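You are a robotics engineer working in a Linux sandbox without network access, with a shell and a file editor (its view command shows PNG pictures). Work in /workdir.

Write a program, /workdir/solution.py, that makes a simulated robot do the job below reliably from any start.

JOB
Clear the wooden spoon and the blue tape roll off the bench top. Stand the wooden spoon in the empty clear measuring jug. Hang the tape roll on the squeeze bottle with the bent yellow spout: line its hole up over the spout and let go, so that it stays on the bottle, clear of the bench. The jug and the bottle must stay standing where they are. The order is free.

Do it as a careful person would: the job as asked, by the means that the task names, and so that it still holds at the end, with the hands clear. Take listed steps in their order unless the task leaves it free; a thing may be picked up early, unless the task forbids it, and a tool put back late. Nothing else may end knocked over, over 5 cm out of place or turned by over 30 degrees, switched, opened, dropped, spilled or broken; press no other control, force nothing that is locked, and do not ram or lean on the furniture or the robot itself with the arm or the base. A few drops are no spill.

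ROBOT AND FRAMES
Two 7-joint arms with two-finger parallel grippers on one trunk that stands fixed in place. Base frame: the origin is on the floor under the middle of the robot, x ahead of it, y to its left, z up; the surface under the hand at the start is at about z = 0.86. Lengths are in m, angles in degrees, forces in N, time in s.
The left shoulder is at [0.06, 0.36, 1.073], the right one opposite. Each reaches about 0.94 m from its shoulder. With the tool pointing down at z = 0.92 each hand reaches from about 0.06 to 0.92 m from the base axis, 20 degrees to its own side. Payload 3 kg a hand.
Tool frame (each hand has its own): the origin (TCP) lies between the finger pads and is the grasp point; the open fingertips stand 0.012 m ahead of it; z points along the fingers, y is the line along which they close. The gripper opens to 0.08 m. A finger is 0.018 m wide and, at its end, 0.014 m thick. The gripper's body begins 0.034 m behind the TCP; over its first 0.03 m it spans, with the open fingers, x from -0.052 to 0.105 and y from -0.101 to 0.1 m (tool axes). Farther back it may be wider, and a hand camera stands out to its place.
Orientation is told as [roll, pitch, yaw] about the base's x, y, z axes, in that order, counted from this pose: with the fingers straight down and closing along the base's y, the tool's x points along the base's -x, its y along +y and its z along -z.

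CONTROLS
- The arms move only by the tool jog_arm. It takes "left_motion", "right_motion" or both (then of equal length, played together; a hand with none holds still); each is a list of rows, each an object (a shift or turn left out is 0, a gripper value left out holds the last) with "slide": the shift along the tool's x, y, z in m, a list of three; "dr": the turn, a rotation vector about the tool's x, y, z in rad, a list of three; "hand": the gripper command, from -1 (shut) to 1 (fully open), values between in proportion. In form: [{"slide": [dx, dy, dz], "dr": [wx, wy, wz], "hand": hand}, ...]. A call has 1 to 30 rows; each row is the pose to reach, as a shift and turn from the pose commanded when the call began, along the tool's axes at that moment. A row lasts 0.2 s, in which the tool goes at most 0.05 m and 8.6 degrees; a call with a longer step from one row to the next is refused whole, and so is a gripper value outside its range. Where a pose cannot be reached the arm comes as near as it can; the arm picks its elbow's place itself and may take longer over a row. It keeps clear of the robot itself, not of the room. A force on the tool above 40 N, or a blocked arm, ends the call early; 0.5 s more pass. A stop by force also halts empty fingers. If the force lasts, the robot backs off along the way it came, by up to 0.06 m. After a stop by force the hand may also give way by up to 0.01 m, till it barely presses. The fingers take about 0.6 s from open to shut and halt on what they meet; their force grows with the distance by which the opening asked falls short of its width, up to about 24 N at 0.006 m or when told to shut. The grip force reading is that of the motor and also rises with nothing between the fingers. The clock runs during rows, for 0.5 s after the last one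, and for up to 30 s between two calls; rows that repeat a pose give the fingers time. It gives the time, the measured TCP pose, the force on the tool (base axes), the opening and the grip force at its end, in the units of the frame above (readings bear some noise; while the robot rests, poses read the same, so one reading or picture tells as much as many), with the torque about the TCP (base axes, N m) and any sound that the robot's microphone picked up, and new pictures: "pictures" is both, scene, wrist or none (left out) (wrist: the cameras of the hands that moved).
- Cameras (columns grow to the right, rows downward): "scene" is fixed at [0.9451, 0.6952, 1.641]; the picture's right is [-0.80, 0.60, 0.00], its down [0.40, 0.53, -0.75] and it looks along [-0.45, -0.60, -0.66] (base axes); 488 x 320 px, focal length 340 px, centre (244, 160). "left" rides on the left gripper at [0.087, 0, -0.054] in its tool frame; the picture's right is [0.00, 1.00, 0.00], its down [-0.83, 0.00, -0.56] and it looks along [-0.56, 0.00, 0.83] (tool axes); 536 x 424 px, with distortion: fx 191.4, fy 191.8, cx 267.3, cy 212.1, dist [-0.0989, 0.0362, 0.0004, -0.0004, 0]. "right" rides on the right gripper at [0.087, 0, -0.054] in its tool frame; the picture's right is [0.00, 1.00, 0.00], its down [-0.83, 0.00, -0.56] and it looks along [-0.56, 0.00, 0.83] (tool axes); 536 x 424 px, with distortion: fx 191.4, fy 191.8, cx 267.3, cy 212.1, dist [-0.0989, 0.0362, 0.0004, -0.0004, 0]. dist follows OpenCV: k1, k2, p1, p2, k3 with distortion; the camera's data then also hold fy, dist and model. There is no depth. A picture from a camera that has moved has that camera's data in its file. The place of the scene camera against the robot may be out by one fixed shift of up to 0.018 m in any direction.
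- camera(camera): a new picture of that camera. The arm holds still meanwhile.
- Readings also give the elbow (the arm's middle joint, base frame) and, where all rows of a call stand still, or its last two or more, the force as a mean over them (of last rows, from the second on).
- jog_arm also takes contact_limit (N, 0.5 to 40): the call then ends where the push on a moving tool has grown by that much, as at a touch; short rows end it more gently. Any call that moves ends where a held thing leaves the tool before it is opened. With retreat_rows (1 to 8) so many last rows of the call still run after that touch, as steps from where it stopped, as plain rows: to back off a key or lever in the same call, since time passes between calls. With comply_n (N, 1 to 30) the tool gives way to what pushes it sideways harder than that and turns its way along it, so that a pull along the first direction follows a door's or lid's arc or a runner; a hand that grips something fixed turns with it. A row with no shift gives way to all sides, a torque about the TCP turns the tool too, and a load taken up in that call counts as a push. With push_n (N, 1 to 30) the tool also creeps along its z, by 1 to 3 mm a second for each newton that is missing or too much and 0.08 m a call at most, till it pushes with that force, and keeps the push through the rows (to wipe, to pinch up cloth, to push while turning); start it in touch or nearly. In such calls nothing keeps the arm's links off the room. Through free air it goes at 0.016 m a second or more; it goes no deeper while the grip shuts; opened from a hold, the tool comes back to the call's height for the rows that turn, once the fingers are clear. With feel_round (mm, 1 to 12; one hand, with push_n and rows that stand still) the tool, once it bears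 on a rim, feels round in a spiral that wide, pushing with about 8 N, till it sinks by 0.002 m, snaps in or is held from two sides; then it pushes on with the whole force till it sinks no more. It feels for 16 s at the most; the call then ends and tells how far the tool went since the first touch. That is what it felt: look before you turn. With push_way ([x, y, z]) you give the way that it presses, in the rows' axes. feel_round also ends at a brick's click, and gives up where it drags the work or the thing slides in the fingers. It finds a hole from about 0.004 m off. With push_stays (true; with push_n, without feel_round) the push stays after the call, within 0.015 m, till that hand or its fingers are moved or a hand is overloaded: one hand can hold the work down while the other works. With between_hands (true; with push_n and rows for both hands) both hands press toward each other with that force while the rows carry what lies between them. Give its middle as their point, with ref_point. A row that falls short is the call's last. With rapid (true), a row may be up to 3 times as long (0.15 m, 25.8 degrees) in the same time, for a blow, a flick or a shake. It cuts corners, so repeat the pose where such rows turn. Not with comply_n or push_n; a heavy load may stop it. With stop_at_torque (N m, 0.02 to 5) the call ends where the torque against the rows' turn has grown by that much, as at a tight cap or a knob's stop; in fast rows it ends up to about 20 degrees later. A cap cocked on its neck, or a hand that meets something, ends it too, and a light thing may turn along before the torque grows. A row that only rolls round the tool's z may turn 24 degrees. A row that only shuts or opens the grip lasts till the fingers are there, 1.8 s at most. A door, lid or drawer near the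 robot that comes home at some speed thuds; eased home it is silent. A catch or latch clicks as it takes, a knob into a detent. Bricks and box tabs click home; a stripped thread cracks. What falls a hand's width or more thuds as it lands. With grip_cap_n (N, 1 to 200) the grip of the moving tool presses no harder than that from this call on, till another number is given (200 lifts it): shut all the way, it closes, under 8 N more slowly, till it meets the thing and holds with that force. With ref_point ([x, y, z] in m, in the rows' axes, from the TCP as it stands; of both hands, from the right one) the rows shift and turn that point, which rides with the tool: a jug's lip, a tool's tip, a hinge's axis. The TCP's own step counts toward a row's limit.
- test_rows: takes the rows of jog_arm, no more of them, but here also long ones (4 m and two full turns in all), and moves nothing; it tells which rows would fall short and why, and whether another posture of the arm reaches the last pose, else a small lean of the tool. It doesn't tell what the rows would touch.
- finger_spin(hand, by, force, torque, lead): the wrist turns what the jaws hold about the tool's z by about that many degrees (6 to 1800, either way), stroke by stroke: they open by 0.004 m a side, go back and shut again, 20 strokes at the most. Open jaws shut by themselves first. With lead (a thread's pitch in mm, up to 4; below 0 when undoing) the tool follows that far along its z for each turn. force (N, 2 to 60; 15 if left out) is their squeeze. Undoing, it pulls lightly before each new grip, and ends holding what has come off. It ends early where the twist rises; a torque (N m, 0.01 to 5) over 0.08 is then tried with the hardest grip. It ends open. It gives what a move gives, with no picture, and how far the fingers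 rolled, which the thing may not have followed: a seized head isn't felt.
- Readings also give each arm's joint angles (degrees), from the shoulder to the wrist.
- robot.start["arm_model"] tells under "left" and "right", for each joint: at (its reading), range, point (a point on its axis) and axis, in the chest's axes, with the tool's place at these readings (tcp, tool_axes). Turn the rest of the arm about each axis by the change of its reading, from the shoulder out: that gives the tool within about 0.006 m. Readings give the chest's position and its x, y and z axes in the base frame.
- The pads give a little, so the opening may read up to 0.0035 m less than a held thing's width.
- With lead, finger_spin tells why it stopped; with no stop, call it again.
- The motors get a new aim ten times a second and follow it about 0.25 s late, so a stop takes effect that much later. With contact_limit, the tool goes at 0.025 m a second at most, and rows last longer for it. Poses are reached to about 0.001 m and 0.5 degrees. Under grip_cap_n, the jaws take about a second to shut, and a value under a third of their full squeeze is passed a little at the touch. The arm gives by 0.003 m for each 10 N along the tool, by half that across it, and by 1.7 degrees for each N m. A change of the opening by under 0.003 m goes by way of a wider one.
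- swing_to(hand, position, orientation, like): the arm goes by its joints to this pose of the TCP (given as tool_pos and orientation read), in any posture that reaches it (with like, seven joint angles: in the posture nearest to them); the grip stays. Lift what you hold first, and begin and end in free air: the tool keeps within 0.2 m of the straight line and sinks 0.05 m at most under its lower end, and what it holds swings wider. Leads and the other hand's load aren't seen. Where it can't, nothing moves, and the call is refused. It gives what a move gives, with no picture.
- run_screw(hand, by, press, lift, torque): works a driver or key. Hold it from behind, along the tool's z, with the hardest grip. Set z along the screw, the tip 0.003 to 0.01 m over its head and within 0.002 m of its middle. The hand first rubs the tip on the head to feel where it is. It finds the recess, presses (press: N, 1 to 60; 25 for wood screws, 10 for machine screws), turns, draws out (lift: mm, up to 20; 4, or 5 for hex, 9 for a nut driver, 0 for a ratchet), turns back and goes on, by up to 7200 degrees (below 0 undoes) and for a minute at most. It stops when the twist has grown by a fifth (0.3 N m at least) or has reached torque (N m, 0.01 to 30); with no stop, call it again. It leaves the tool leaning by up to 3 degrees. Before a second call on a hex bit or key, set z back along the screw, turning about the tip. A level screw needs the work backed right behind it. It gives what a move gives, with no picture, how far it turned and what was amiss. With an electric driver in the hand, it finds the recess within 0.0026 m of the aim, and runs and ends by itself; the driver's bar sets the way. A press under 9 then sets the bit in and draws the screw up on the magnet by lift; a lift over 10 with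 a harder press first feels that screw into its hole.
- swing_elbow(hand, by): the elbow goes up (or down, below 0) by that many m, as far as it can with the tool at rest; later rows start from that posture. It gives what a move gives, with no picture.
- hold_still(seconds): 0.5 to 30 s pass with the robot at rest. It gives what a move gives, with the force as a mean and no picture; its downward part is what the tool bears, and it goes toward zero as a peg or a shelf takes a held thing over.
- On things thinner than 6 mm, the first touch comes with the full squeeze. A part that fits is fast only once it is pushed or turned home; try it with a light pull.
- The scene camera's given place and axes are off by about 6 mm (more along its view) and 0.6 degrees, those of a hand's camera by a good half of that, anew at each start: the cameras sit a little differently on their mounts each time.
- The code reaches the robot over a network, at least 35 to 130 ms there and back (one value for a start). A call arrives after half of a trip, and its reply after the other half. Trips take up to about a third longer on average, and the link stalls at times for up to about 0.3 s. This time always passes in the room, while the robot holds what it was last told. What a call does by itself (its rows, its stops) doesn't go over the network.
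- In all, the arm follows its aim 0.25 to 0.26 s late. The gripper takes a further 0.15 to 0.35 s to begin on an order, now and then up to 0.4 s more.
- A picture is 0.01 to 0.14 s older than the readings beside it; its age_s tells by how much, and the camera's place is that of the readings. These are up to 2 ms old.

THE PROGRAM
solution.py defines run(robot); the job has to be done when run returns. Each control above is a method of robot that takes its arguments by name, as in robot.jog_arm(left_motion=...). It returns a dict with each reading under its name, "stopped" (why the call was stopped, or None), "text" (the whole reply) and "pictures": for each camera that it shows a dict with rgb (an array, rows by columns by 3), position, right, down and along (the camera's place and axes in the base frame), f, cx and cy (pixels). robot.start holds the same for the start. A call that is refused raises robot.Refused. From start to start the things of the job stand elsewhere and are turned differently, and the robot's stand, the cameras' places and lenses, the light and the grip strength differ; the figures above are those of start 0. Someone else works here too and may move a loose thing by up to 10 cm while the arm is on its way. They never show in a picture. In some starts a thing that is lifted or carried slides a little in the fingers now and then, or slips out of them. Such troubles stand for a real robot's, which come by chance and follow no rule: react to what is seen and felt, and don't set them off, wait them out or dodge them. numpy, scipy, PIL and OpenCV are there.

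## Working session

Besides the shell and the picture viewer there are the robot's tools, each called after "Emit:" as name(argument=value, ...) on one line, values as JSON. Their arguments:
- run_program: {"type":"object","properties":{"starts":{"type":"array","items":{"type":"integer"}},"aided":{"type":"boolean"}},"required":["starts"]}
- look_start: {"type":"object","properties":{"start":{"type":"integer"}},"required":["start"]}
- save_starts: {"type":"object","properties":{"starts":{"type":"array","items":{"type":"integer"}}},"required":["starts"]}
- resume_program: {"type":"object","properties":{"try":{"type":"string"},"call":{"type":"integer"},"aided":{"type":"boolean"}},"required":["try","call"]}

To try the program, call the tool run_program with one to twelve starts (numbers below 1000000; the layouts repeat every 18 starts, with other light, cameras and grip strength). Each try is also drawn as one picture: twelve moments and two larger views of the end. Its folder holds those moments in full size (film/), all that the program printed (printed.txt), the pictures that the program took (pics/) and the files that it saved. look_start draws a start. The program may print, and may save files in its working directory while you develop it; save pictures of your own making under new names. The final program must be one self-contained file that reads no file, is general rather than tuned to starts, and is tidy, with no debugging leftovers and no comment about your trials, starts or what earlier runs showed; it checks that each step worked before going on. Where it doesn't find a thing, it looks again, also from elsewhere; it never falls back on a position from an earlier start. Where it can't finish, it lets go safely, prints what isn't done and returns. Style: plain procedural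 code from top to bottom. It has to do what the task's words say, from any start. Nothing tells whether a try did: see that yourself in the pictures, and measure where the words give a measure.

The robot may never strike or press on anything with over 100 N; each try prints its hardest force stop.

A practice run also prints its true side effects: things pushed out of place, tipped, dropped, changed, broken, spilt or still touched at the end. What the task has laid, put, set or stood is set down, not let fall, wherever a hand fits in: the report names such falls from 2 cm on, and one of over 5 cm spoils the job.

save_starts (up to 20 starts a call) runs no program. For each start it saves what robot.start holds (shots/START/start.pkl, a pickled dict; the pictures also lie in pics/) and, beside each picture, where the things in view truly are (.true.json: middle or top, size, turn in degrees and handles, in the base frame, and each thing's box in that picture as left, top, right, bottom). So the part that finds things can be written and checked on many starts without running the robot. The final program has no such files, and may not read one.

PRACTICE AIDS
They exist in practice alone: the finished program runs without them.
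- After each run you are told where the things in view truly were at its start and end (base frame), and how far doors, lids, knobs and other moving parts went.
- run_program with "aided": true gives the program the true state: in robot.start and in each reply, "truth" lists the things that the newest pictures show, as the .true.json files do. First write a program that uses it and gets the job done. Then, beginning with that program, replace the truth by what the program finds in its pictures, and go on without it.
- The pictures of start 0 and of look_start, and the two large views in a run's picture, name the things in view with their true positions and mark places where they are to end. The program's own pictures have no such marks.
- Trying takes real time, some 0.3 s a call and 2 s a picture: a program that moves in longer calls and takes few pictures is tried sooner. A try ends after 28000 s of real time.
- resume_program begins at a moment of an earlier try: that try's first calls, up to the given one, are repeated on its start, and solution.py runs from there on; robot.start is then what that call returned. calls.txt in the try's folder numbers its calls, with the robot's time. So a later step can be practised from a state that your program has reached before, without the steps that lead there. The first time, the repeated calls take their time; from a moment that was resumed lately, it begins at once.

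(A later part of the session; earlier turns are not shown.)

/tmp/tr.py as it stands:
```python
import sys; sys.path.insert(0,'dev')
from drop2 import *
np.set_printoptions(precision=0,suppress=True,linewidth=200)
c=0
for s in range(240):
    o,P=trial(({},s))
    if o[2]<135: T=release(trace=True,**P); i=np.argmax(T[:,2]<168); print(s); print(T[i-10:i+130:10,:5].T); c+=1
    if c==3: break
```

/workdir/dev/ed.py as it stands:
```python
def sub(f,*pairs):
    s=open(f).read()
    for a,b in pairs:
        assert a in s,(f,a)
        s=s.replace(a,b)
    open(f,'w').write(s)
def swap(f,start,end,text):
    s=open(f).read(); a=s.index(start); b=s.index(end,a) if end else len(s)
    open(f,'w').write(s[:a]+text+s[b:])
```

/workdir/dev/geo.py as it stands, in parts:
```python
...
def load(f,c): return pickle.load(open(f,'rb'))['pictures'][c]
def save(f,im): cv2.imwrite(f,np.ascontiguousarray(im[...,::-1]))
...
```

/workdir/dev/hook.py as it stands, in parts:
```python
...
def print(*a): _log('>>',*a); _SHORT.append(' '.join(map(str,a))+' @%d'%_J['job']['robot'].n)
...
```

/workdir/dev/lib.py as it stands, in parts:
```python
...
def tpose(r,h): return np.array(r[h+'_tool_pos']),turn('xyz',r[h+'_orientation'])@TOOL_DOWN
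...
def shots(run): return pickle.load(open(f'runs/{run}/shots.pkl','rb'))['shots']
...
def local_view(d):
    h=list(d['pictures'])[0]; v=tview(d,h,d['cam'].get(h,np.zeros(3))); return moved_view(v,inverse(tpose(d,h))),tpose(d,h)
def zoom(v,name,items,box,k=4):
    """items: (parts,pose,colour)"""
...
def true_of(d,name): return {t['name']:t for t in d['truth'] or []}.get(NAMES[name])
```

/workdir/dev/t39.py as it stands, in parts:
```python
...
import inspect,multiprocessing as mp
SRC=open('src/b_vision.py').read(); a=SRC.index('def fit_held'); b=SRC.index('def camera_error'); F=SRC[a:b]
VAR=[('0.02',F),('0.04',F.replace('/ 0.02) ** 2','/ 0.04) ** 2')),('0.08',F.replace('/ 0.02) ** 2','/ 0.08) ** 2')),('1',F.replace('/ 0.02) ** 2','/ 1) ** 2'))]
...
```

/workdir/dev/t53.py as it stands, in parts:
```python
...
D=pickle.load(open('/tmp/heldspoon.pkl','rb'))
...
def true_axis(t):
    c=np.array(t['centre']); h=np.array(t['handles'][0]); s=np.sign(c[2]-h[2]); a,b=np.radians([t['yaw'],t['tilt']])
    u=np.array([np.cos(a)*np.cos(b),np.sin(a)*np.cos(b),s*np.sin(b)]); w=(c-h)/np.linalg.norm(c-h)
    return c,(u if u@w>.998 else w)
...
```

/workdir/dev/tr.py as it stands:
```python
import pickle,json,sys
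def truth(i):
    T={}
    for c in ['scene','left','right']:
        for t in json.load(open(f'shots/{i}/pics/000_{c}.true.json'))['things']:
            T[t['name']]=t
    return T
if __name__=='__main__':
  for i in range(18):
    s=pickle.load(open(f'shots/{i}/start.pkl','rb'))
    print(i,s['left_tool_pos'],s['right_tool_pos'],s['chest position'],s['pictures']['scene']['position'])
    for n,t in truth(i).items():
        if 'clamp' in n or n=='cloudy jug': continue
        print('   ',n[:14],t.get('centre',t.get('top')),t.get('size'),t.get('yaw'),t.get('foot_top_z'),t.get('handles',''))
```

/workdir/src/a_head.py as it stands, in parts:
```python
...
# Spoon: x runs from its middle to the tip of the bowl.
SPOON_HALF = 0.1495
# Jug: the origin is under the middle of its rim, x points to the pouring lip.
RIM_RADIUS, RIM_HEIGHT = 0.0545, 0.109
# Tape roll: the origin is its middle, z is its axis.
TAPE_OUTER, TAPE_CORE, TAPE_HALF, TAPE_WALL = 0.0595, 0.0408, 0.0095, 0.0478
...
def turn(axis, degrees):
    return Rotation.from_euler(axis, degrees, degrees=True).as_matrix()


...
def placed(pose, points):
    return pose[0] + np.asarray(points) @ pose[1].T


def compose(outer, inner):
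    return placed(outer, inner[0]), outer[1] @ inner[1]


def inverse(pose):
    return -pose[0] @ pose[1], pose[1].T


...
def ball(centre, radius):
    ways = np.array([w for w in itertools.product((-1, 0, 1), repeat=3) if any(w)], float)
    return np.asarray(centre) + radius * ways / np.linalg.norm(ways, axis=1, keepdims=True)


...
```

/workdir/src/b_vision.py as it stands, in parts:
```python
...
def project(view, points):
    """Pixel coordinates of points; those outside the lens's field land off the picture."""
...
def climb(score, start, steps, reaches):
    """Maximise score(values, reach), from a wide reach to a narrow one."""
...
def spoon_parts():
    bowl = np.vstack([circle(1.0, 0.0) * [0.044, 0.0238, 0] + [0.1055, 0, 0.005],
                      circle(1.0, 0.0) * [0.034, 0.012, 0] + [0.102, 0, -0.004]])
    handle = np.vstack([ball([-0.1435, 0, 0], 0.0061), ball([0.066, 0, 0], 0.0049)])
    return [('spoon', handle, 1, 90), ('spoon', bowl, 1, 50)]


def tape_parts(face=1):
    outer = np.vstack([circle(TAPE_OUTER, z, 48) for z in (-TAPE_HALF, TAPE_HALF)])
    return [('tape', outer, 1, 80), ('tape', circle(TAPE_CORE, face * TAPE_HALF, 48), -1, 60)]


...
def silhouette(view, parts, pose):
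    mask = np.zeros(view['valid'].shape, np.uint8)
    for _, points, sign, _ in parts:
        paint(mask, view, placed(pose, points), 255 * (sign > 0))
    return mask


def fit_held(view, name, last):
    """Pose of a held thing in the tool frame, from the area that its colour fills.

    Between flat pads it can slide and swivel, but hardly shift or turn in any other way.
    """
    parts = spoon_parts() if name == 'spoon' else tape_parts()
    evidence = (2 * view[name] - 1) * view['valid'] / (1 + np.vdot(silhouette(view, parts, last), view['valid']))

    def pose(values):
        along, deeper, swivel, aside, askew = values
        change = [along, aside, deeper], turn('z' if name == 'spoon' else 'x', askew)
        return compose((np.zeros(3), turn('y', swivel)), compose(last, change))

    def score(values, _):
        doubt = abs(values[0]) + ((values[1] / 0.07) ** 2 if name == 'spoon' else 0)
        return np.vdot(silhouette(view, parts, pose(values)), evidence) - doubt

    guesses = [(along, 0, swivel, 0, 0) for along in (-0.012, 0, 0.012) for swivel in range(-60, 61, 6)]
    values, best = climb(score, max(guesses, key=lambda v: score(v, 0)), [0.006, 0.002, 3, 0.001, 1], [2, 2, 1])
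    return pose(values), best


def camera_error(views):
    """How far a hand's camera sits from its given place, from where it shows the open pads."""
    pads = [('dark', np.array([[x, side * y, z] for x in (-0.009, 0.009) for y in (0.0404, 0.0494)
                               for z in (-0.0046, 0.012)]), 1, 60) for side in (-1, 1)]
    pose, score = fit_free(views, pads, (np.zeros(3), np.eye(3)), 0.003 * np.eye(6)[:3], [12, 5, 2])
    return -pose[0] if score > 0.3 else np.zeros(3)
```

View /workdir/pics/t23.png

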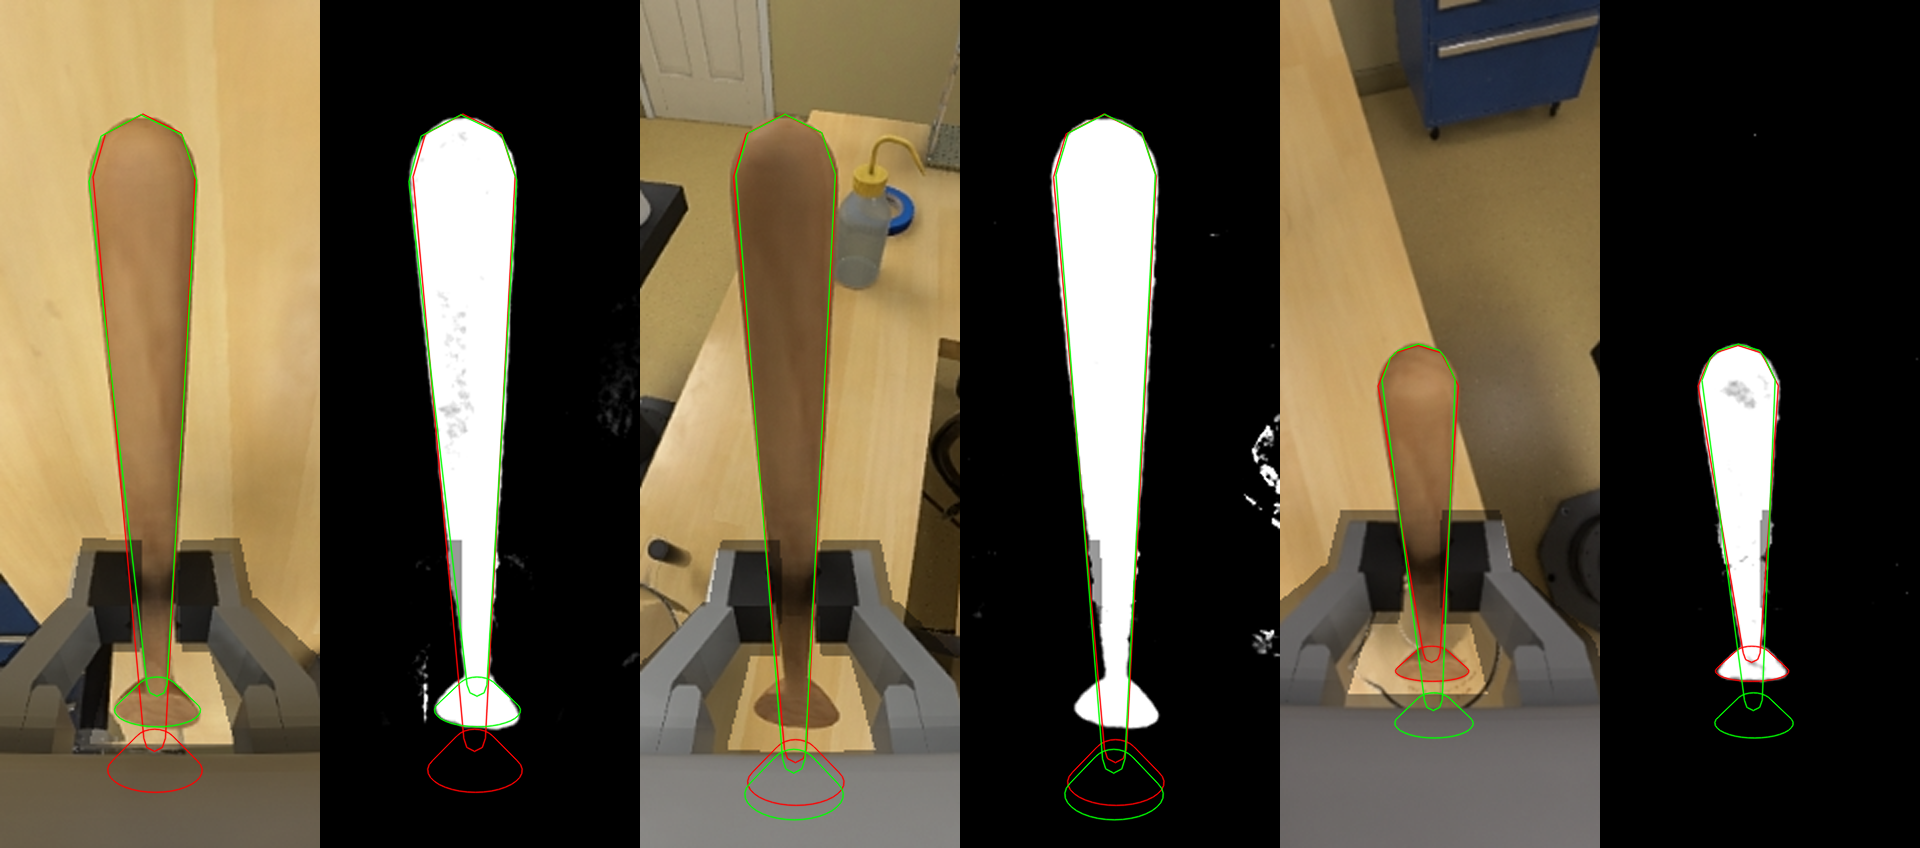

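```bash
cd /workdir && cat > dev/t55.py <<'E'
from t53 import *
def parts_(r0=.0061,r1=.0049):
    P=spoon_parts(); return [('spoon',np.vstack([ball([-0.1496+r0, 0, 0], r0), ball([0.066, 0, 0], r1)]),1,90),P[1]]
def fit3(view,name,last,power=2,prior=.07,r0=.0061,r1=.0049,deep=(0,),step=6,starts=1,alongs=(-0.012, 0, 0.012)):
    parts=parts_(r0,r1)
    axis=placed(last,np.outer(np.linspace(-SPOON_HALF,SPOON_HALF,30),[1,0,0]))
    rows,far=project(view,axis)[:,1],np.linalg.norm(axis-view['position'],axis=1)
    o=np.argsort(rows); weight=(view['valid']*np.interp(np.arange(len(view['valid'])),rows[o],far[o]**power)[:,None]*10**power).astype(np.float32)
    evidence=(2*view[name]-1)*weight/(1+np.vdot(silhouette(view,parts,last),weight))
    def pose(values):
        along, deeper, swivel, aside, askew = values
        change = [along, aside, deeper], turn('z' if name == 'spoon' else 'x', askew)
        return compose((np.zeros(3), turn('y', swivel)), compose(last, change))
    def score(values, _):
        doubt = abs(values[0]) + ((values[1] / prior) ** 2 if name == 'spoon' else 0)
        return np.vdot(silhouette(view, parts, pose(values)), evidence) - doubt
    guesses = [(along, d, swivel, 0, 0) for along in alongs for d in deep for swivel in range(-60, 61, step)]
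    guesses=sorted(guesses,key=lambda v:-score(v,0))[:starts]
    values, best = max((climb(score, g, [0.006, 0.002, 3, 0.001, 1], [2, 2, 1]) for g in guesses),key=lambda r:r[1])
    return pose(values), best
def true_pose(d,T):
    t=d['truth'] and true_of(d,'spoon')
    if not t or not t.get('handles'): return
    c,u=true_axis(t)
    if np.linalg.norm(c-T[0])>.16: return
    c,u=(c-T[0])@T[1],u@T[1]; y=d['held']['pose'][1][:,1]; z=np.cross(u,y); z/=np.linalg.norm(z); M=np.c_[u,np.cross(z,u),z]
    return c-.002*z,M
def one(a):
    i,noise,names=a; d=D[i]; v,T=local_view(d); tp=true_pose(d,T)
    if tp is None: return
    r=np.random.default_rng(i); last=compose((np.zeros(3),turn('y',noise*r.normal()*8)),compose(tp,(noise*r.normal(size=3)*[.005,0,.0025],np.eye(3))))
    res=[]
    for n in names:
        t0=time.time(); p,s=eval('partial(fit3,%s)'%n)(v,'spoon',last)
        res.append([*(1000*(placed(p,[SPOON_HALF,0,0])-placed(tp,[SPOON_HALF,0,0]))),s,time.time()-t0])
    return i,np.sign(tp[1][0,0]),np.array(res)
if __name__=='__main__':
    noise=float(sys.argv[1]); names=sys.argv[2:]
    R=[r for r in mp.Pool(2).map(one,[(i,noise,names) for i in range(len(D)) if D[i]['truth']],4) if r]
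    for sg in(-1,1):
        A=np.array([r[2] for r in R if r[1]==sg]); e=np.linalg.norm(A[...,:3],axis=2); print('sign',sg,len(A))
        for k in range(len(names)): print('%-50s'%names[k],'mean',A[:,k].mean(0).round(2),'sd',A[:,k,:3].std(0).round(1),'pct',np.percentile(e[:,k],[50,90,99,100]).round(1),'>15:',(e[:,k]>15).sum(),'score',A[:,k,3].min().round(2),A[:,k,3].max().round(2))
    for r in sorted(R,key=lambda r:-np.linalg.norm(r[2][-1,:3]))[:8]: print(D[r[0]]['run'],D[r[0]]['n'],r[1],r[2][:,:4].round(1).tolist())
E
time OMP_NUM_THREADS=1 python3 dev/t55.py 1 "power=0" "power=2" "power=2,r0=.0063,r1=.005" "power=2,r0=.0063,r1=.005,step=4,deep=(-.004,0,.004)" "power=2,r0=.0063,r1=.005,starts=3"
```

```text
sign -1 273
power=0                                            mean [ 0.24  0.4  -1.18  0.98  0.33] sd [3.7 1.9 9.8] pct [ 3.1 10.8 44.6 48.9] >15: 21 score 0.42 2.82
power=2                                            mean [1.38 0.46 2.17 1.26 0.31] sd [11.4  1.6 11.1] pct [  3.1   8.1  25.6 209.3] >15: 7 score 0.2 48.94
power=2,r0=.0063,r1=.005                           mean [0.88 0.47 1.65 1.24 0.31] sd [8.6 1.7 9.6] pct [  3.2   7.7  40.8 143.8] >15: 7 score 0.2 49.12
power=2,r0=.0063,r1=.005,step=4,deep=(-.004,0,.004) mean [0.4  0.43 1.69 1.24 0.46] sd [5.7 1.6 6.7] pct [  3.2   7.8  19.  122.4] >15: 6 score 0.2 48.94
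power=2,r0=.0063,r1=.005,starts=3                  mean [0.15 0.45 0.98 1.24 0.85] sd [3.3 1.6 5.3] pct [ 3.1  7.7 22.7 59.7] >15: 6 score 0.2 49.12
sign 1 21
power=0                                            mean [ 1.   -0.59  0.53  0.86  0.31] sd [3.6 1.9 5.4] pct [ 6.5  9.7 12.3 12.8] >15: 0 score 0.66 0.96
power=2                                            mean [ 0.67 -0.53 -0.12  0.87  0.32] sd [3.8 1.9 6.3] pct [ 6.4 11.3 13.4 13.9] >15: 0 score 0.63 1.15
power=2,r0=.0063,r1=.005                           mean [ 0.37 -0.49  2.42  0.85  0.31] sd [4.1 1.9 7.1] pct [ 6.8 11.  18.2 18.8] >15: 2 score 0.62 1.13
power=2,r0=.0063,r1=.005,step=4,deep=(-.004,0,.004) mean [-0.48 -0.52  2.14  0.85  0.46] sd [4.9 1.9 6.3] pct [ 6.8 11.6 15.8 16.2] >15: 1 score 0.62 1.13
power=2,r0=.0063,r1=.005,starts=3                  mean [ 0.31 -0.49  2.55  0.85  0.85] sd [4.2 1.9 7.1] pct [ 6.9 11.5 18.2 18.8] >15: 2 score 0.62 1.13
014_start3 25 -1.0 [[-0.1, 0.7, -5.6, 1.0], [-0.1, 1.6, -5.4, 0.8], [-2.1, 3.4, -59.6, 0.7], [-0.1, 1.7, -6.1, 0.8], [-2.1, 3.4, -59.6, 0.7]]
020_start118 34 -1.0 [[-0.3, -0.5, -15.7, 1.0], [-0.1, -2.7, -32.6, 0.5], [0.2, -3.7, -33.3, 0.5], [1.7, -0.2, 6.1, 0.7], [0.2, -0.1, -32.8, 0.5]]
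025_start1013 58 -1.0 [[-3.3, 0.5, -3.1, 1.4], [-13.2, 1.3, -0.4, 2.3], [-12.1, 1.4, -0.7, 2.3], [-28.2, 1.7, 5.1, 2.3], [-24.8, 1.6, 4.1, 2.3]]
018_start45 47 -1.0 [[-3.2, 0.2, 23.3, 1.1], [-3.2, 0.1, 22.6, 1.1], [-2.8, 0.1, 22.3, 1.1], [-2.7, 0.1, 21.8, 1.1], [-2.7, 0.1, 21.5, 1.1]]
044_start2016 46 1.0 [[1.1, -1.4, 6.7, 0.8], [2.2, -1.2, 11.0, 1.2], [1.6, -0.8, 18.7, 1.1], [1.6, -0.9, 16.1, 1.1], [1.6, -0.8, 18.7, 1.1]]
016_start1 27 -1.0 [[15.8, 0.2, -6.8, 1.1], [15.7, 0.1, -7.6, 1.1], [15.9, 0.0, -8.5, 1.0], [15.8, 0.1, -8.5, 1.0], [15.6, 0.0, -8.3, 1.0]]
018_start37 32 -1.0 [[5.6, -0.5, 13.4, 0.8], [5.6, -0.6, 16.7, 0.8], [5.5, -0.5, 15.8, 0.8], [5.5, -0.6, 16.5, 0.8], [5.5, -0.6, 15.7, 0.8]]
015_start2 25 1.0 [[3.2, 1.6, 12.3, 0.9], [2.7, 1.6, 13.5, 0.9], [2.5, 1.5, 15.6, 0.9], [-0.0, 1.6, 13.9, 0.9], [2.5, 1.5, 15.6, 0.9]]
real	5m40.151s
user	11m3.339s
sys	0m2.769s
```

```bash
cd /workdir && cat > dev/t56.py <<'E'
from t55 import *
import itertools
rows=[]
for d in D:
    if not d['truth']: continue
    T=tpose(d,list(d['pictures'])[0]); tp=true_pose(d,T)
    if tp is None: continue
    a=placed(inverse(tp),[0,0,0]); u=tp[1][:,0]
    rows.append((d['run'],a[0]*1000,a[2]*1000,np.degrees(np.arctan(u[2]/abs(u[0]))),np.sign(u[0])))
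for k,g in itertools.groupby(rows,lambda r:r[0]):
    g=list(g); A=np.array([r[1:4] for r in g])
    if np.ptp(A,axis=0)@[1/4,1/2.5,1/4]>2: print(k,int(g[0][4]),' '.join('(%.0f %.0f %.0f)'%r[1:4] for r in g))
A=np.array([r[1:4] for r in rows]); print(np.percentile(A[:,1],[0,1,5,25,50,75,95,99,100]))
E
OMP_NUM_THREADS=1 python3 dev/t56.py
```

```text
015_start2 1 (-54 12 4) (-54 9 7) (-55 8 8) (-55 8 8) (-55 8 9)
015_start5 -1 (-123 13 19) (-124 8 21) (-124 9 21) (-124 9 21)
016_start16 -1 (-56 10 6) (-56 8 11) (-57 7 11) (-56 8 11) (-57 7 11)
017_start11 -1 (-26 9 7) (-27 7 12) (-25 10 17) (-26 10 17) (-25 10 17) (-25 11 17) (-25 10 18) (-25 11 17)
017_start7 -1 (-54 11 5) (-54 9 8) (-54 8 9) (-54 9 9) (-54 9 8)
018_start12 -1 (-56 12 6) (-58 11 20) (-58 10 20) (-58 10 20) (-58 10 20)
018_start16 -1 (-55 10 7) (-56 9 14) (-56 8 14) (-56 9 14) (-56 9 13)
018_start43 -1 (-54 10 6) (-55 9 11) (-55 8 12) (-55 8 11) (-55 8 11)
018_start45 -1 (-54 10 -8) (-54 8 -3) (-54 8 -3) (-55 8 -3) (-55 8 -3)
020_start112 -1 (-29 11 9) (-31 11 15) (-33 13 23) (-33 13 24) (-33 12 23)
020_start113 -1 (-121 15 18) (-122 11 20) (-122 11 20) (-122 10 21) (-122 9 21)
020_start114 -1 (-60 8 12) (-59 11 10) (-59 10 11) (-59 12 15) (-59 11 15)
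020_start117 -1 (-49 12 5) (-49 9 8) (-49 9 8) (-49 9 8) (-49 8 8)
020_start118 -1 (-55 11 6) (-55 9 12) (-56 9 13) (-56 10 13) (-56 9 13)
020_start120 -1 (-25 11 -8) (-26 10 -3) (-26 10 -2) (-26 10 -2) (-26 10 -2)
020_start121 -1 (-56 10 6) (-56 9 9) (-57 8 13) (-56 8 13) (-57 8 13)
020_start125 -1 (-86 9 7) (-86 8 11) (-87 8 14) (-88 7 15) (-88 8 18)
021_start120 -1 (-55 8 8) (-56 9 14) (-55 8 14) (-56 8 14) (-55 8 14)
021_start125 -1 (-84 13 6) (-84 9 9) (-84 8 9) (-85 8 9) (-84 9 9)
021_start133 -1 (-86 10 6) (-86 7 8) (-86 8 8) (-85 7 8) (-85 7 8)
025_start1013 -1 (-122 15 19) (-123 12 27) (-123 8 11) (-124 11 15) (-127 11 20) (-127 11 20) (-127 11 21)
025_start1019 -1 (-27 11 5) (-55 11 6) (-56 11 14) (-57 10 15) (-57 12 17) (-57 11 18)
039_start1013 -1 (-121 10 7) (-122 9 13) (-122 7 14) (-122 8 14) (-122 8 14)
039_start1017 -1 (-54 11 5) (-23 11 6) (-24 10 8) (-23 10 9) (-23 10 9) (-23 10 9)
039_start2054 -1 (-56 13 5) (-56 9 10) (-57 8 10) (-56 9 10) (-56 10 14)
039_start2102 -1 (-30 10 12) (1 8 -8)
041_start2028 -1 (-56 9 7) (-57 9 12) (-58 10 16) (-57 10 16) (-58 10 16)
044_start2019 1 (-49 12 4) (-51 9 15) (-50 8 14) (-50 9 14) (-51 9 15)
[ 6.119  6.693  7.343  8.453  9.217 10.16  11.828 12.672 15.439]
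```

```bash
cd /workdir && python3 - <<'E'
s=open('dev/t55.py').read()
s=s.replace("""    axis=placed(last,np.outer(np.linspace(-SPOON_HALF,SPOON_HALF,30),[1,0,0]))
""","""    axis=np.outer(np.linspace(-.15,.08,30),[1,0,0])+[0,0,.02]
""").replace("((values[1] / prior) ** 2 if name == 'spoon' else 0)","((inverse(pose(values))[0][2]-.009) / prior) ** 2")
s=s.replace("compose(tp,(noise*r.normal(size=3)*[.005,0,.0025],np.eye(3))))","compose(tp,(noise*r.normal(size=3)*[.005,0,.001]+[0,0,inverse(tp)[0][2]-.009],np.eye(3))))")
open('dev/t55.py','w').write(s)
E
time OMP_NUM_THREADS=1 python3 dev/t55.py 1 "power=0" "power=0,prior=.02" "power=1,prior=.02" "power=2,prior=.02" "power=2,prior=.04" "power=2,prior=.02,step=3"
```

```text
sign -1 273
power=0                                            mean [ 0.37  0.42 -0.7   0.98  0.35] sd [3.4 1.7 8.9] pct [ 3.   9.7 45.  48.1] >15: 16 score 0.43 2.88
power=0,prior=.02                                  mean [0.66 0.41 0.35 0.98 0.35] sd [3.1 1.7 4.5] pct [ 2.8  7.6 18.5 44. ] >15: 3 score 0.42 2.87
power=1,prior=.02                                  mean [ 0.6   0.45 -0.14  0.95  0.34] sd [3.1 1.6 7.3] pct [ 3.   7.7 39.7 55.8] >15: 7 score 0.38 1.58
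power=2,prior=.02                                  mean [ 0.81  0.49 -0.1   0.94  0.33] sd [2.6 1.7 7.4] pct [ 3.   7.7 41.1 50.1] >15: 8 score 0.31 1.88
power=2,prior=.04                                  mean [0.57 0.52 0.25 0.94 0.33] sd [2.6 1.7 7. ] pct [ 2.9  8.1 38.2 43.8] >15: 9 score 0.32 1.89
power=2,prior=.02,step=3                           mean [0.88 0.45 1.08 0.94 0.37] sd [2.5 1.6 2.8] pct [ 3.   7.3 10.9 14.1] >15: 0 score 0.31 1.88
sign 1 21
power=0                                            mean [ 1.1  -0.58  0.7   0.85  0.36] sd [3.7 1.9 5.5] pct [ 5.7  9.8 12.4 12.8] >15: 0 score 0.66 0.96
power=0,prior=.02                                  mean [ 1.13 -0.57  2.51  0.85  0.32] sd [3.2 1.9 4.2] pct [ 5.   9.  12.7 13.1] >15: 0 score 0.66 0.96
power=1,prior=.02                                  mean [ 1.45 -0.54  1.24  0.83  0.33] sd [2.6 1.9 5.1] pct [ 4.9  9.4 12.6 13. ] >15: 0 score 0.66 0.96
power=2,prior=.02                                  mean [ 1.32 -0.5  -1.15  0.81  0.32] sd [3.1 1.9 6.6] pct [ 6.9 11.  12.2 12.5] >15: 0 score 0.47 1.0
power=2,prior=.04                                  mean [ 1.03 -0.53 -0.84  0.81  0.32] sd [3.6 1.9 6.7] pct [ 6.7 12.5 13.  13.1] >15: 0 score 0.48 1.0
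power=2,prior=.02,step=3                           mean [ 1.33 -0.51 -1.13  0.81  0.37] sd [3.1 1.9 6.5] pct [ 7.  11.  12.1 12.4] >15: 0 score 0.47 1.0
018_start45 47 -1.0 [[-2.4, -0.0, 12.5, 1.1], [-1.8, 0.3, 7.0, 1.1], [-2.2, 0.2, 9.3, 1.0], [-2.8, 0.0, 13.0, 1.0], [-3.2, 0.1, 18.3, 1.0], [-3.0, 0.0, 13.8, 1.0]]
039_start1019 24 -1.0 [[-12.1, -1.1, 8.4, 1.3], [-12.2, -0.9, 8.2, 1.3], [-12.1, -0.5, 8.0, 1.3], [-9.4, -0.7, 7.0, 1.3], [-9.3, -0.7, 7.0, 1.3], [-10.4, -0.7, 7.5, 1.3]]
015_start2 25 1.0 [[3.2, 1.6, 12.3, 0.9], [3.2, 1.6, 12.6, 0.9], [3.2, 1.6, 12.5, 0.9], [2.8, 1.6, 12.0, 0.9], [2.7, 1.6, 12.7, 0.9], [3.1, 1.6, 11.9, 0.9]]
020_start112 55 -1.0 [[10.0, 2.2, -5.0, 0.8], [7.5, 1.0, -10.4, 0.8], [7.5, 1.3, -10.3, 0.8], [9.0, 0.9, -7.3, 0.8], [10.5, 2.1, -4.1, 0.8], [9.0, 0.9, -7.3, 0.8]]
044_start2019 56 1.0 [[4.2, 0.3, -7.7, 0.8], [3.8, 0.3, -3.1, 0.8], [3.7, 0.3, -5.8, 0.7], [3.6, 0.4, -10.4, 0.7], [4.0, 0.5, -11.9, 0.7], [3.6, 0.4, -10.4, 0.7]]
044_start2016 46 1.0 [[3.6, -1.0, 10.2, 0.7], [3.7, -1.0, 10.4, 0.7], [3.7, -1.1, 10.3, 0.8], [3.7, -1.1, 10.2, 1.0], [3.8, -1.2, 9.8, 1.0], [3.7, -1.1, 10.2, 1.0]]
025_start1019 44 -1.0 [[5.1, -0.1, 9.4, 1.0], [5.1, -0.1, 9.6, 1.0], [5.1, 0.3, 9.4, 1.0], [4.5, 0.2, 9.7, 0.9], [4.7, 0.1, 9.5, 0.9], [4.8, 0.4, 9.5, 0.9]]
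020_start120 56 -1.0 [[-3.3, 0.8, 9.1, 1.1], [-3.2, 0.8, 6.9, 1.1], [-3.3, 0.6, 8.9, 1.0], [-2.9, 0.7, 9.6, 1.0], [-3.3, 0.7, 9.7, 1.0], [-2.9, 0.7, 9.6, 1.0]]
real	5m11.447s
user	10m4.143s
sys	0m2.691s
```

```bash
cd /workdir && time OMP_NUM_THREADS=1 python3 dev/t55.py 1.3 "power=0,prior=.02,step=2" "power=0,prior=.012,step=2" "power=1,prior=.02,step=2" "power=2,prior=.02,step=2" "power=1,prior=.012,step=2"
```

```text
sign -1 273
power=0,prior=.02,step=2                           mean [0.77 0.41 0.51 1.   0.47] sd [3.6 1.6 3.8] pct [ 2.9  7.9 14.7 43.9] >15: 3 score 0.22 2.96
power=0,prior=.012,step=2                          mean [0.77 0.4  0.11 0.99 0.46] sd [3.7 1.6 4.3] pct [ 3.1  8.2 17.  42.7] >15: 5 score 0.22 2.96
power=1,prior=.02,step=2                           mean [0.84 0.42 0.41 0.96 0.46] sd [3.5 1.6 5.6] pct [ 3.   8.2 22.5 56.1] >15: 6 score 0.24 1.9
power=2,prior=.02,step=2                           mean [0.89 0.45 1.09 0.95 0.45] sd [3.1 1.6 2.9] pct [ 3.   7.4 13.9 15. ] >15: 0 score 0.28 2.35
power=1,prior=.012,step=2                          mean [0.94 0.44 0.13 0.96 0.45] sd [3.5 1.6 6. ] pct [ 3.   7.9 24.  59.3] >15: 6 score 0.24 1.9
sign 1 21
power=0,prior=.02,step=2                           mean [ 1.32 -0.56  2.59  0.83  0.45] sd [3.9 1.9 4.6] pct [ 5.4 10.5 13.9 14.2] >15: 0 score 0.62 0.99
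power=0,prior=.012,step=2                          mean [ 1.57 -0.53  3.61  0.83  0.43] sd [4.1 1.9 4.4] pct [ 5.4 12.9 14.2 14.3] >15: 0 score 0.62 0.99
power=1,prior=.02,step=2                           mean [ 1.93 -0.52  1.95  0.81  0.46] sd [2.8 1.9 5.2] pct [ 5.2  9.1 14.3 14.4] >15: 0 score 0.63 0.96
power=2,prior=.02,step=2                           mean [ 1.67 -0.53 -1.16  0.8   0.44] sd [3.8 1.9 7. ] pct [ 8.3 11.  13.9 14.3] >15: 0 score 0.46 1.02
power=1,prior=.012,step=2                          mean [ 2.37 -0.49  2.66  0.81  0.45] sd [2.3 1.9 4.8] pct [ 5.2  9.1 14.  14.3] >15: 0 score 0.63 0.96
018_start12 33 -1.0 [[1.6, 0.3, -0.5, 0.9], [0.5, 0.5, -2.9, 0.9], [-13.1, 0.1, -54.6, 0.6], [1.7, 1.3, -0.1, 0.9], [-13.3, 0.3, -57.8, 0.6]]
020_start114 29 -1.0 [[2.6, -0.5, 0.7, 1.1], [1.8, -0.8, -2.3, 1.0], [-6.5, 0.4, -47.6, 0.8], [3.0, -0.3, 1.8, 0.9], [-6.6, 0.3, -48.9, 0.8]]
021_start120 26 -1.0 [[0.2, 1.2, -1.2, 1.4], [0.4, 1.0, -0.2, 1.4], [-5.4, 1.7, -34.8, 0.9], [0.0, 1.4, -1.5, 1.0], [-4.9, 0.5, -40.3, 0.8]]
020_start108 29 -1.0 [[2.1, 0.7, 2.2, 1.4], [1.9, 1.2, 1.0, 1.4], [16.2, 0.6, -2.3, 1.1], [13.6, 0.7, -1.5, 1.0], [17.3, 0.8, -2.6, 1.1]]
039_start1019 24 -1.0 [[-16.0, -0.7, 9.5, 1.4], [-15.8, -0.8, 9.4, 1.4], [-15.0, -0.6, 9.1, 1.3], [-11.9, -0.7, 7.9, 1.3], [-14.4, -0.5, 8.8, 1.3]]
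020_start112 55 -1.0 [[11.0, 1.1, -10.9, 0.8], [10.0, 0.9, -13.0, 0.8], [11.5, 1.7, -9.8, 0.8], [12.0, 1.6, -8.8, 0.8], [10.6, 1.2, -12.0, 0.8]]
020_start112 53 -1.0 [[-14.1, 0.9, -2.9, 1.2], [-14.5, 0.7, -5.2, 1.2], [-13.5, 1.7, -1.7, 1.1], [-12.5, 1.8, 0.4, 0.9], [-14.3, 0.8, -4.2, 1.1]]
015_start2 25 1.0 [[4.5, 1.6, 13.4, 0.9], [4.5, 1.6, 13.5, 0.9], [4.6, 1.6, 13.6, 0.9], [4.1, 1.5, 13.6, 0.9], [4.6, 1.6, 13.4, 0.9]]
real	5m42.890s
user	11m5.676s
sys	0m2.752s
```

```bash
cd /workdir && cat > /tmp/e2.py <<'E'
exec(open('dev/ed.py').read())
swap('src/b_vision.py','def fit_held','def camera_error','''def fit_held(view, name, last):
    """Pose of a held thing in the tool frame, from the area that its colour fills.

    Between flat pads it can slide and swivel, but hardly shift or turn in any other way.
    """
    parts, weight = tape_parts(), view['valid']
    if name == 'spoon':
        # Rows count by distance, since the far end fills few pixels but tells the most.
        line = np.linspace([0.08, 0, 0.02], [-0.15, 0, 0.02], 30)
        far = np.interp(range(len(weight)), project(view, line)[:, 1], cdist(line, [view['position']])[:, 0])
        parts, weight = spoon_parts(), weight * np.float32(10 * far[:, None]) ** 2
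    evidence = (2 * view[name] - 1) * weight / (1 + np.vdot(silhouette(view, parts, last), weight))

    def pose(values):
        along, deeper, swivel, aside, askew = values
        change = [along, aside, deeper], turn('z' if name == 'spoon' else 'x', askew)
        return compose((np.zeros(3), turn('y', swivel)), compose(last, change))

    def score(values, _):
        held = pose(values)
        doubt = ((inverse(held)[0][2] - HANDLE_DEPTH) / 0.02) ** 2 if name == 'spoon' else 0
        return np.vdot(silhouette(view, parts, held), evidence) - doubt - abs(values[0])

    guesses = [(along, 0, swivel, 0, 0) for along in (-0.012, 0, 0.012) for swivel in range(-60, 61, 2)]
    values, best = climb(score, max(guesses, key=lambda v: score(v, 0)), [0.006, 0.002, 3, 0.001, 1], [2, 2, 1])
    return pose(values), best


''')
sub('src/a_head.py',("""SPOON_HALF = 0.1495
""","""SPOON_HALF = 0.1495
# How far ahead of the TCP the handle of the held spoon passes between the pads.
HANDLE_DEPTH = 0.009
"""))
E
python3 /tmp/e2.py && cat > dev/t57.py <<'E'
"""Chain the held fit through each run, from the grip as planned; compare with what the run had."""
from lib import *
import multiprocessing as mp, itertools
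D=pickle.load(open('/tmp/heldspoon.pkl','rb'))
def one(run):
    L=[d for d in D if d['run']==run]; last=None; out=[]
    for d,nx in zip(L,L[1:]+[None]):
        if last is None or not d['held']['lay'][0].tolist()==lay: last=d['held']['pose']; lay=d['held']['lay'][0].tolist()
        v,T=local_view(d); last,s=fit_held(v,'spoon',last); old=nx['held']['pose'] if nx and nx['held']['lay'][0].tolist()==lay else None
        out.append((d['n'],s,1000*inverse(last)[0][2],np.nan if old is None else 1000*np.linalg.norm(placed(last,[SPOON_HALF,0,0])-placed(old,[SPOON_HALF,0,0]))))
    return run,np.array(out)
R=mp.Pool(2).map(one,sorted({d['run'] for d in D if d['run']>'020'}),2)
A=np.vstack([a for _,a in R]); print(len(A),'score',np.percentile(A[:,1],[0,1,5,50,100]),'depth',np.percentile(A[:,2],[0,1,50,99,100]),'diff',np.nanpercentile(A[:,3],[50,90,99,100]))
for r,a in R:
    if a[:,1].min()<.55 or np.nanmax(np.r_[0,a[:,3]])>9: print(r,a.round(2).tolist())
E
time OMP_NUM_THREADS=1 python3 dev/t57.py
```

```text
510 score [0.481 0.564 0.791 0.915 1.132] depth [ 7.103  7.489  9.561 11.115 12.08 ] diff [ 0.703  4.664 36.157 40.871]
023_start209 [[45.0, 0.92, 8.67, 3.08], [48.0, 0.83, 9.87, 9.5], [51.0, 0.94, 9.31, 9.2], [53.0, 0.92, 9.56, 9.15], [55.0, 0.96, 9.22, nan]]
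025_start1013 [[26.0, 0.83, 10.58, 2.47], [30.0, 0.5, 11.48, nan], [58.0, 0.63, 9.22, 1.07], [61.0, 0.52, 9.89, 1.8], [64.0, 0.49, 10.18, 1.9], [66.0, 0.92, 10.24, 0.64], [68.0, 0.92, 10.44, nan]]
039_start1013 [[67.0, 0.77, 9.29, 0.44], [70.0, 0.51, 9.6, 1.96], [73.0, 0.84, 9.43, 2.43], [75.0, 0.88, 9.28, 2.95], [77.0, 0.88, 9.32, nan]]
041_start2025 [[46.0, 0.92, 10.02, 31.8], [48.0, 0.87, 10.45, 37.3], [51.0, 0.92, 10.49, 40.87], [53.0, 0.93, 10.51, 39.51], [55.0, 0.91, 10.47, nan]]
042_start3002 [[23.0, 0.76, 9.78, 31.6], [25.0, 0.78, 9.42, 1.15], [28.0, 0.78, 10.68, 0.39], [30.0, 0.94, 10.73, 0.64], [32.0, 0.94, 10.64, nan]]
044_start2027 [[43.0, 0.89, 10.27, 2.9], [45.0, 0.48, 10.24, 2.52], [47.0, 0.88, 10.54, 4.89], [49.0, 0.87, 10.56, 4.48], [51.0, 0.87, 10.59, nan]]
045_start3041 [[23.0, 0.83, 9.04, 0.69], [25.0, 0.93, 8.79, 33.72], [27.0, 0.93, 8.63, 36.15], [29.0, 0.94, 8.62, 37.63], [31.0, 0.96, 8.71, nan]]
real	1m44.604s
user	3m20.441s
sys	0m2.038s
```

```bash
cd /workdir && for r in runs/04[2359]_*; do echo -n "${r#runs/} "; grep "held tape" $r/log.txt | sed 's/.*held tape s//; s/ w .*//; s/turn//' | awk '{gsub(/[\[\]]/," "); printf "(%.2f %d,%d,%d|%d) ",$1,$2,$3,$4,$6}'; echo; done | sed 's/_start//' | cut -c1-230
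```

```text
0423000 (0.88 2,-48,8|1) (1.01 2,-47,8|-14) (0.98 1,-48,8|0) (0.96 2,-47,9|0) (0.98 2,-47,9|0) (0.95 2,-47,9|0) (0.96 2,-47,8|0) 
0423001 (0.77 1,48,11|1) (1.01 2,48,10|0) (0.98 2,48,9|0) (0.97 3,48,10|0) (0.93 3,48,11|0) (0.97 3,48,10|0) (0.95 2,48,10|0) 
0423002 (1.00 0,-48,8|0) (0.95 0,-47,8|0) (0.95 0,-47,8|0) (0.93 0,-47,8|0) (0.92 -1,-47,8|0) (0.90 0,-48,8|4) (0.88 0,-48,8|0) 
0423003 (0.97 0,47,7|0) (0.96 -1,48,7|0) (0.98 -1,48,7|0) (0.94 -2,49,8|0) (0.94 -2,48,9|0) (0.98 -2,48,8|0) (0.95 -1,48,8|0) 
0423004 (1.00 0,-48,8|0) (0.85 0,-47,8|0) (0.91 0,-47,8|0) (0.95 0,-47,8|0) (0.95 0,-47,8|0) (0.94 0,-47,8|0) (0.92 0,-47,8|0) 
0423005 (0.95 2,-48,7|0) (0.97 2,-48,7|0) (0.97 2,-48,7|0) (0.98 3,-48,6|0) (0.94 3,-48,7|0) (0.94 2,-48,7|0) (0.95 2,-48,7|0) 
0423006 (0.88 0,-48,7|0) (0.94 0,-49,8|0) (0.96 1,-49,7|0) (0.93 1,-49,7|0) (0.86 1,-49,8|0) (0.94 0,-49,7|0) (0.95 0,-48,7|0) 
0423007 (1.00 -1,48,8|0) (0.97 -1,48,8|0) (0.97 -1,48,8|0) (0.95 -2,48,8|0) (0.96 -2,48,9|0) (0.98 -2,48,8|0) (0.96 -1,48,8|0) 
0423008 (1.01 0,47,7|0) (0.96 0,47,7|0) (0.97 -1,47,7|0) (0.96 -1,47,7|0) (0.97 -1,47,7|0) (0.99 -1,47,7|0) (0.94 -1,47,7|0) 
0423009 (0.98 -1,-48,9|0) (0.98 -1,-48,8|0) (0.98 -1,-48,8|0) (0.94 -1,-48,9|0) (0.95 -1,-48,9|0) (0.97 -1,-48,9|0) (0.97 -1,-48,8|0) 
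0423010 (0.90 0,-48,8|1) (1.00 1,-49,7|0) (0.97 1,-49,7|0) (0.99 2,-49,7|0) (0.96 2,-50,8|0) (0.97 2,-50,7|0) (0.96 1,-50,7|0) 
0423011 (0.99 0,47,8|0) (0.97 0,47,8|0) (0.97 0,47,7|0) (0.95 -1,47,8|0) (0.95 -1,47,8|0) (0.98 0,47,7|0) (0.95 0,47,8|0) 
0433012 (1.02 0,48,8|0) (0.98 0,48,9|3) (0.97 0,48,8|0) (0.95 0,48,8|0) (0.93 0,47,9|0) (0.98 0,48,10|4) (0.93 0,48,10|0) 
0433013 (1.01 -1,47,7|0) (0.96 -1,47,6|-1) (0.98 -1,47,6|0) (0.97 -1,48,7|0) (0.97 -1,47,7|0) (0.97 -2,47,7|0) (0.97 -1,47,6|0) 
0433014 (0.89 2,48,8|1) (0.98 2,48,8|0) (0.95 2,49,8|0) (0.93 3,49,8|0) (0.86 3,49,9|0) (0.95 3,49,8|-1) (0.96 3,48,8|0) 
0433015 (0.90 1,-48,8|0) (1.02 2,-47,7|0) (0.95 2,-48,8|0) (0.98 2,-48,8|0) (0.95 2,-48,8|0) (0.93 2,-47,8|0) (0.96 1,-48,8|0) 
0433016 (0.95 3,-48,7|0) (0.98 2,-47,8|-3) (0.97 2,-48,8|0) (0.95 3,-47,8|0) (0.94 3,-48,9|0) (0.97 2,-47,8|-3) (0.97 2,-48,8|0) 
0433017 (0.99 0,-48,9|0) (0.96 0,-48,9|0) (0.96 0,-47,8|0) (0.93 0,-47,9|0) (0.83 -1,-48,9|0) (0.97 0,-47,9|0) (0.95 0,-48,9|0) 
0433025 (0.99 -1,48,8|0) (1.01 0,48,8|3) (0.99 0,48,8|2) (0.96 0,48,8|0) (0.97 0,48,9|0) (0.98 0,48,8|0) (0.93 0,48,8|0) 
0433029 (0.99 -1,48,9|0) (0.96 -2,47,8|0) (0.98 -2,47,8|0) (0.95 -3,48,9|0) (0.95 -3,48,9|0) (0.98 -2,47,9|0) (0.97 -2,48,8|0) 
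0433031 (1.03 -1,49,8|1) (0.99 -2,48,8|0) (0.97 -2,48,8|0) (0.96 -2,48,7|0) (0.97 -2,48,7|0) (0.98 -2,48,7|0) (0.96 -2,48,7|0) (0.97 -2,48,8|0) 
0433032 (0.83 1,-49,9|1) (1.00 1,-49,8|0) (0.97 2,-49,8|0) (0.97 1,-48,10|-5) (0.93 1,-49,10|-4) (0.97 0,-48,10|-4) (0.96 0,-49,11|-1) (0.99 0,-48,11|0) (0.96 1,-49,12|-1) (0.91 1,-49,16|-1) (0.94 0,-49,16|0) (0.92 0,-48,16|0) 
0433033 (0.99 -2,48,8|0) (0.96 -3,47,8|0) (0.98 -2,47,8|0) (0.95 -3,47,8|0) (0.96 -3,47,8|0) (0.97 -3,47,8|0) (0.98 -3,47,8|0) 
0433034 (1.01 -1,48,8|0) (0.98 -1,48,7|0) (0.98 -1,48,7|0) (0.97 -2,48,7|0) (0.98 -2,48,8|0) (0.98 -2,48,7|0) (0.98 -2,48,7|0) 
0453036 (0.96 2,-48,7|0) (0.96 0,48,8|0) (0.99 0,48,7|0) (0.98 0,49,7|0) (0.99 1,49,8|0) (0.97 1,49,8|0) (0.97 0,49,7|0) (0.95 0,49,8|0) 
0453037 (0.94 1,48,8|0) (0.94 1,47,11|-8) (0.98 1,47,11|0) (0.98 2,47,12|0) (0.98 2,47,11|-3) (0.94 1,47,12|0) (0.96 1,47,11|0) 
0453038 (1.00 0,-48,7|0) (0.95 -1,-48,7|0) (0.96 -1,-48,7|0) (0.94 -1,-48,7|0) (0.93 -2,-48,7|0) (0.97 -1,-48,7|0) (0.95 -1,-48,7|0) 
0453039 (1.00 0,48,8|0) (0.97 0,49,9|0) (0.99 0,48,8|0) (0.94 0,49,9|0) (0.90 0,49,10|0) (1.00 0,49,9|0) (0.96 0,48,9|0) 
0453040 (0.99 0,-48,7|0) (0.94 -1,-49,8|0) (0.97 -1,-49,8|0) (0.97 -1,-49,8|0) (0.97 -1,-49,8|0) (0.97 -1,-49,7|0) (0.94 -1,-49,8|0) 
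0453041 (0.87 1,-48,8|1) (0.99 1,-49,8|0) (0.98 1,-49,7|0) (0.98 2,-49,8|0) (0.94 2,-49,8|0) (0.96 1,-49,8|0) (0.95 1,-49,8|0) 
0453042 (0.87 0,-49,8|0) (0.98 1,-50,8|0) (0.98 1,-50,9|0) (0.95 2,-50,9|0) (0.91 2,-50,9|0) (0.96 2,-49,9|0) (0.97 1,-50,8|0) 
0453043 (1.01 -2,47,8|0) (0.99 -2,47,7|1) (0.99 -2,47,7|0) (0.96 -3,47,8|0) (0.97 -3,47,8|0) (0.98 -3,47,7|0) (0.99 -2,47,8|0) 
0453044 (0.97 -2,48,7|0) (0.97 -3,47,7|0) (0.98 -3,47,7|0) (0.96 -3,47,7|0) (0.95 -4,47,7|0) (0.99 -3,48,7|0) (0.96 -3,47,7|0) 
0453045 (1.01 0,-48,9|0) (0.95 -1,-48,11|6) (0.97 -2,-48,11|0) (0.94 -2,-48,11|3) (0.84 -2,-48,11|0) (0.96 -1,-48,11|0) (0.94 -2,-48,11|0) 
0453046 (0.90 0,48,8|0) (0.99 1,48,7|0) (0.98 0,48,7|-3) (0.98 1,48,7|0) (0.94 1,48,8|0) (0.96 1,48,8|0) (0.96 1,48,8|0) 
0453047 (1.02 0,47,7|0) (0.96 0,46,7|0) (0.98 0,47,8|3) (0.93 -1,47,8|0) (0.94 -1,47,8|0) (0.96 -1,47,8|0) (0.91 -1,47,8|0) 
0493048 (0.94 2,-48,9|0) (0.96 2,-49,9|-1) (0.98 2,-49,9|0) (0.97 2,-49,9|-1) (0.97 3,-49,9|0) (0.92 1,-48,9|-3) (0.95 1,-48,10|0) 
0493049 (1.01 0,47,8|0) (0.96 -1,47,8|0) (0.97 -2,47,8|0) (1.01 -1,47,8|3) (0.97 -1,47,8|0) (1.00 -2,47,6|0) (0.97 -3,47,6|0) (0.97 -3,47,5|0) (0.98 -3,47,5|0) (0.98 -3,47,6|0) (0.98 -3,47,6|0) (0.97 -3,47,6|0) 
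0493050 (0.95 1,-48,8|-1) (0.98 1,-48,8|0) (0.98 1,-48,8|0) (0.95 1,-49,9|0) (0.88 2,-49,9|0) (0.95 1,-48,9|-2) (0.96 1,-48,9|0) 
0493051 (1.00 -1,47,8|0) (0.99 0,47,8|0) (0.99 0,48,9|0) (0.97 0,48,8|0) (0.96 -1,48,8|0) (0.98 0,48,8|0) (0.95 0,47,8|0) 
0493052 (1.00 0,49,9|0) (0.96 0,49,9|0) (0.98 0,49,8|0) (0.93 0,50,10|0) (0.84 -1,50,10|0) (0.99 0,50,9|0) (0.91 0,49,9|0) 
0493053 (1.00 0,48,7|0) (1.00 0,48,8|7) (0.96 0,49,8|0) (0.94 0,49,9|0) (0.95 0,49,9|0) (0.98 0,48,9|0) (0.92 0,48,9|0) 
0493054 (1.00 0,47,9|0) (0.96 -1,48,9|0) (0.98 -1,48,8|0) (0.95 -2,48,9|0) (0.95 -2,48,9|0) (0.98 -2,48,9|0) (0.95 -1,48,9|0) 
0493055 (1.00 -1,46,8|0) (0.98 -1,47,8|0) (0.98 -1,47,8|0) (0.85 -2,47,7|0) (0.90 -2,48,7|3) (0.95 -1,48,8|0) (0.97 -1,47,8|0) 
0493056 (1.04 0,-48,8|0) (0.96 -1,-48,8|0) (1.01 -1,-48,9|3) (0.95 -2,-48,9|0) (0.95 -2,-48,9|0) (1.01 -1,-48,9|3) (0.96 -1,-48,9|0) 
0493057 (0.65 7,-44,14|9) (1.14 2,-49,8|-8) (0.96 2,-49,8|0) (0.92 2,-50,8|0) (0.89 3,-50,9|0) (0.94 2,-49,8|0) (0.94 2,-49,8|0) 
0493058 (0.96 -1,-48,8|0) (0.94 -2,-48,8|0) (0.95 -1,-49,8|0) (0.94 -2,-48,8|0) (0.96 -2,-48,8|0) (0.95 -1,-48,8|0) (0.94 -1,-48,7|0) 
0493059 (0.71 5,-46,15|9) (1.09 1,-47,9|-13) (0.96 1,-47,9|0) (0.97 1,-48,9|0) (0.97 2,-48,10|0) (0.96 1,-47,9|0) (0.96 1,-47,10|-2) 
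```

```bash
cd /workdir && cat > dev/t58.py <<'E'
from lib import *
ims=[]
for a in sys.argv[1:]:
    run,k=a.split(':'); d=[d for d in shots(run) if d['held'] and d['held']['name']=='tape'][int(k)]
    v,T=local_view(d); H=d['held']; p,s=fit_held(v,'tape',H['pose']); print(d['n'],s,1000*p[0])
    m=silhouette(v,tape_parts(),p); c=cv2.findContours((m>127).astype(np.uint8),cv2.RETR_LIST,cv2.CHAIN_APPROX_NONE)[0]
    ims.append(np.vstack([cv2.drawContours(zoom(v,k,[],(0,536,0,424),1),c,-1,(255,0,0),1) for k in ('rgb','tape')]))
save('pics/t23.png',np.hstack(ims))
E
OMP_NUM_THREADS=1 python3 dev/t58.py 049_start3057:0 049_start3059:0 049_start3052:4
```

```text
57 0.6547579115629996 [  7.154 -44.866  14.47 ]
78 0.7025901426575786 [  4.578 -48.379  16.94 ]
70 0.8431457768558349 [-1.101 50.118 10.018]
```

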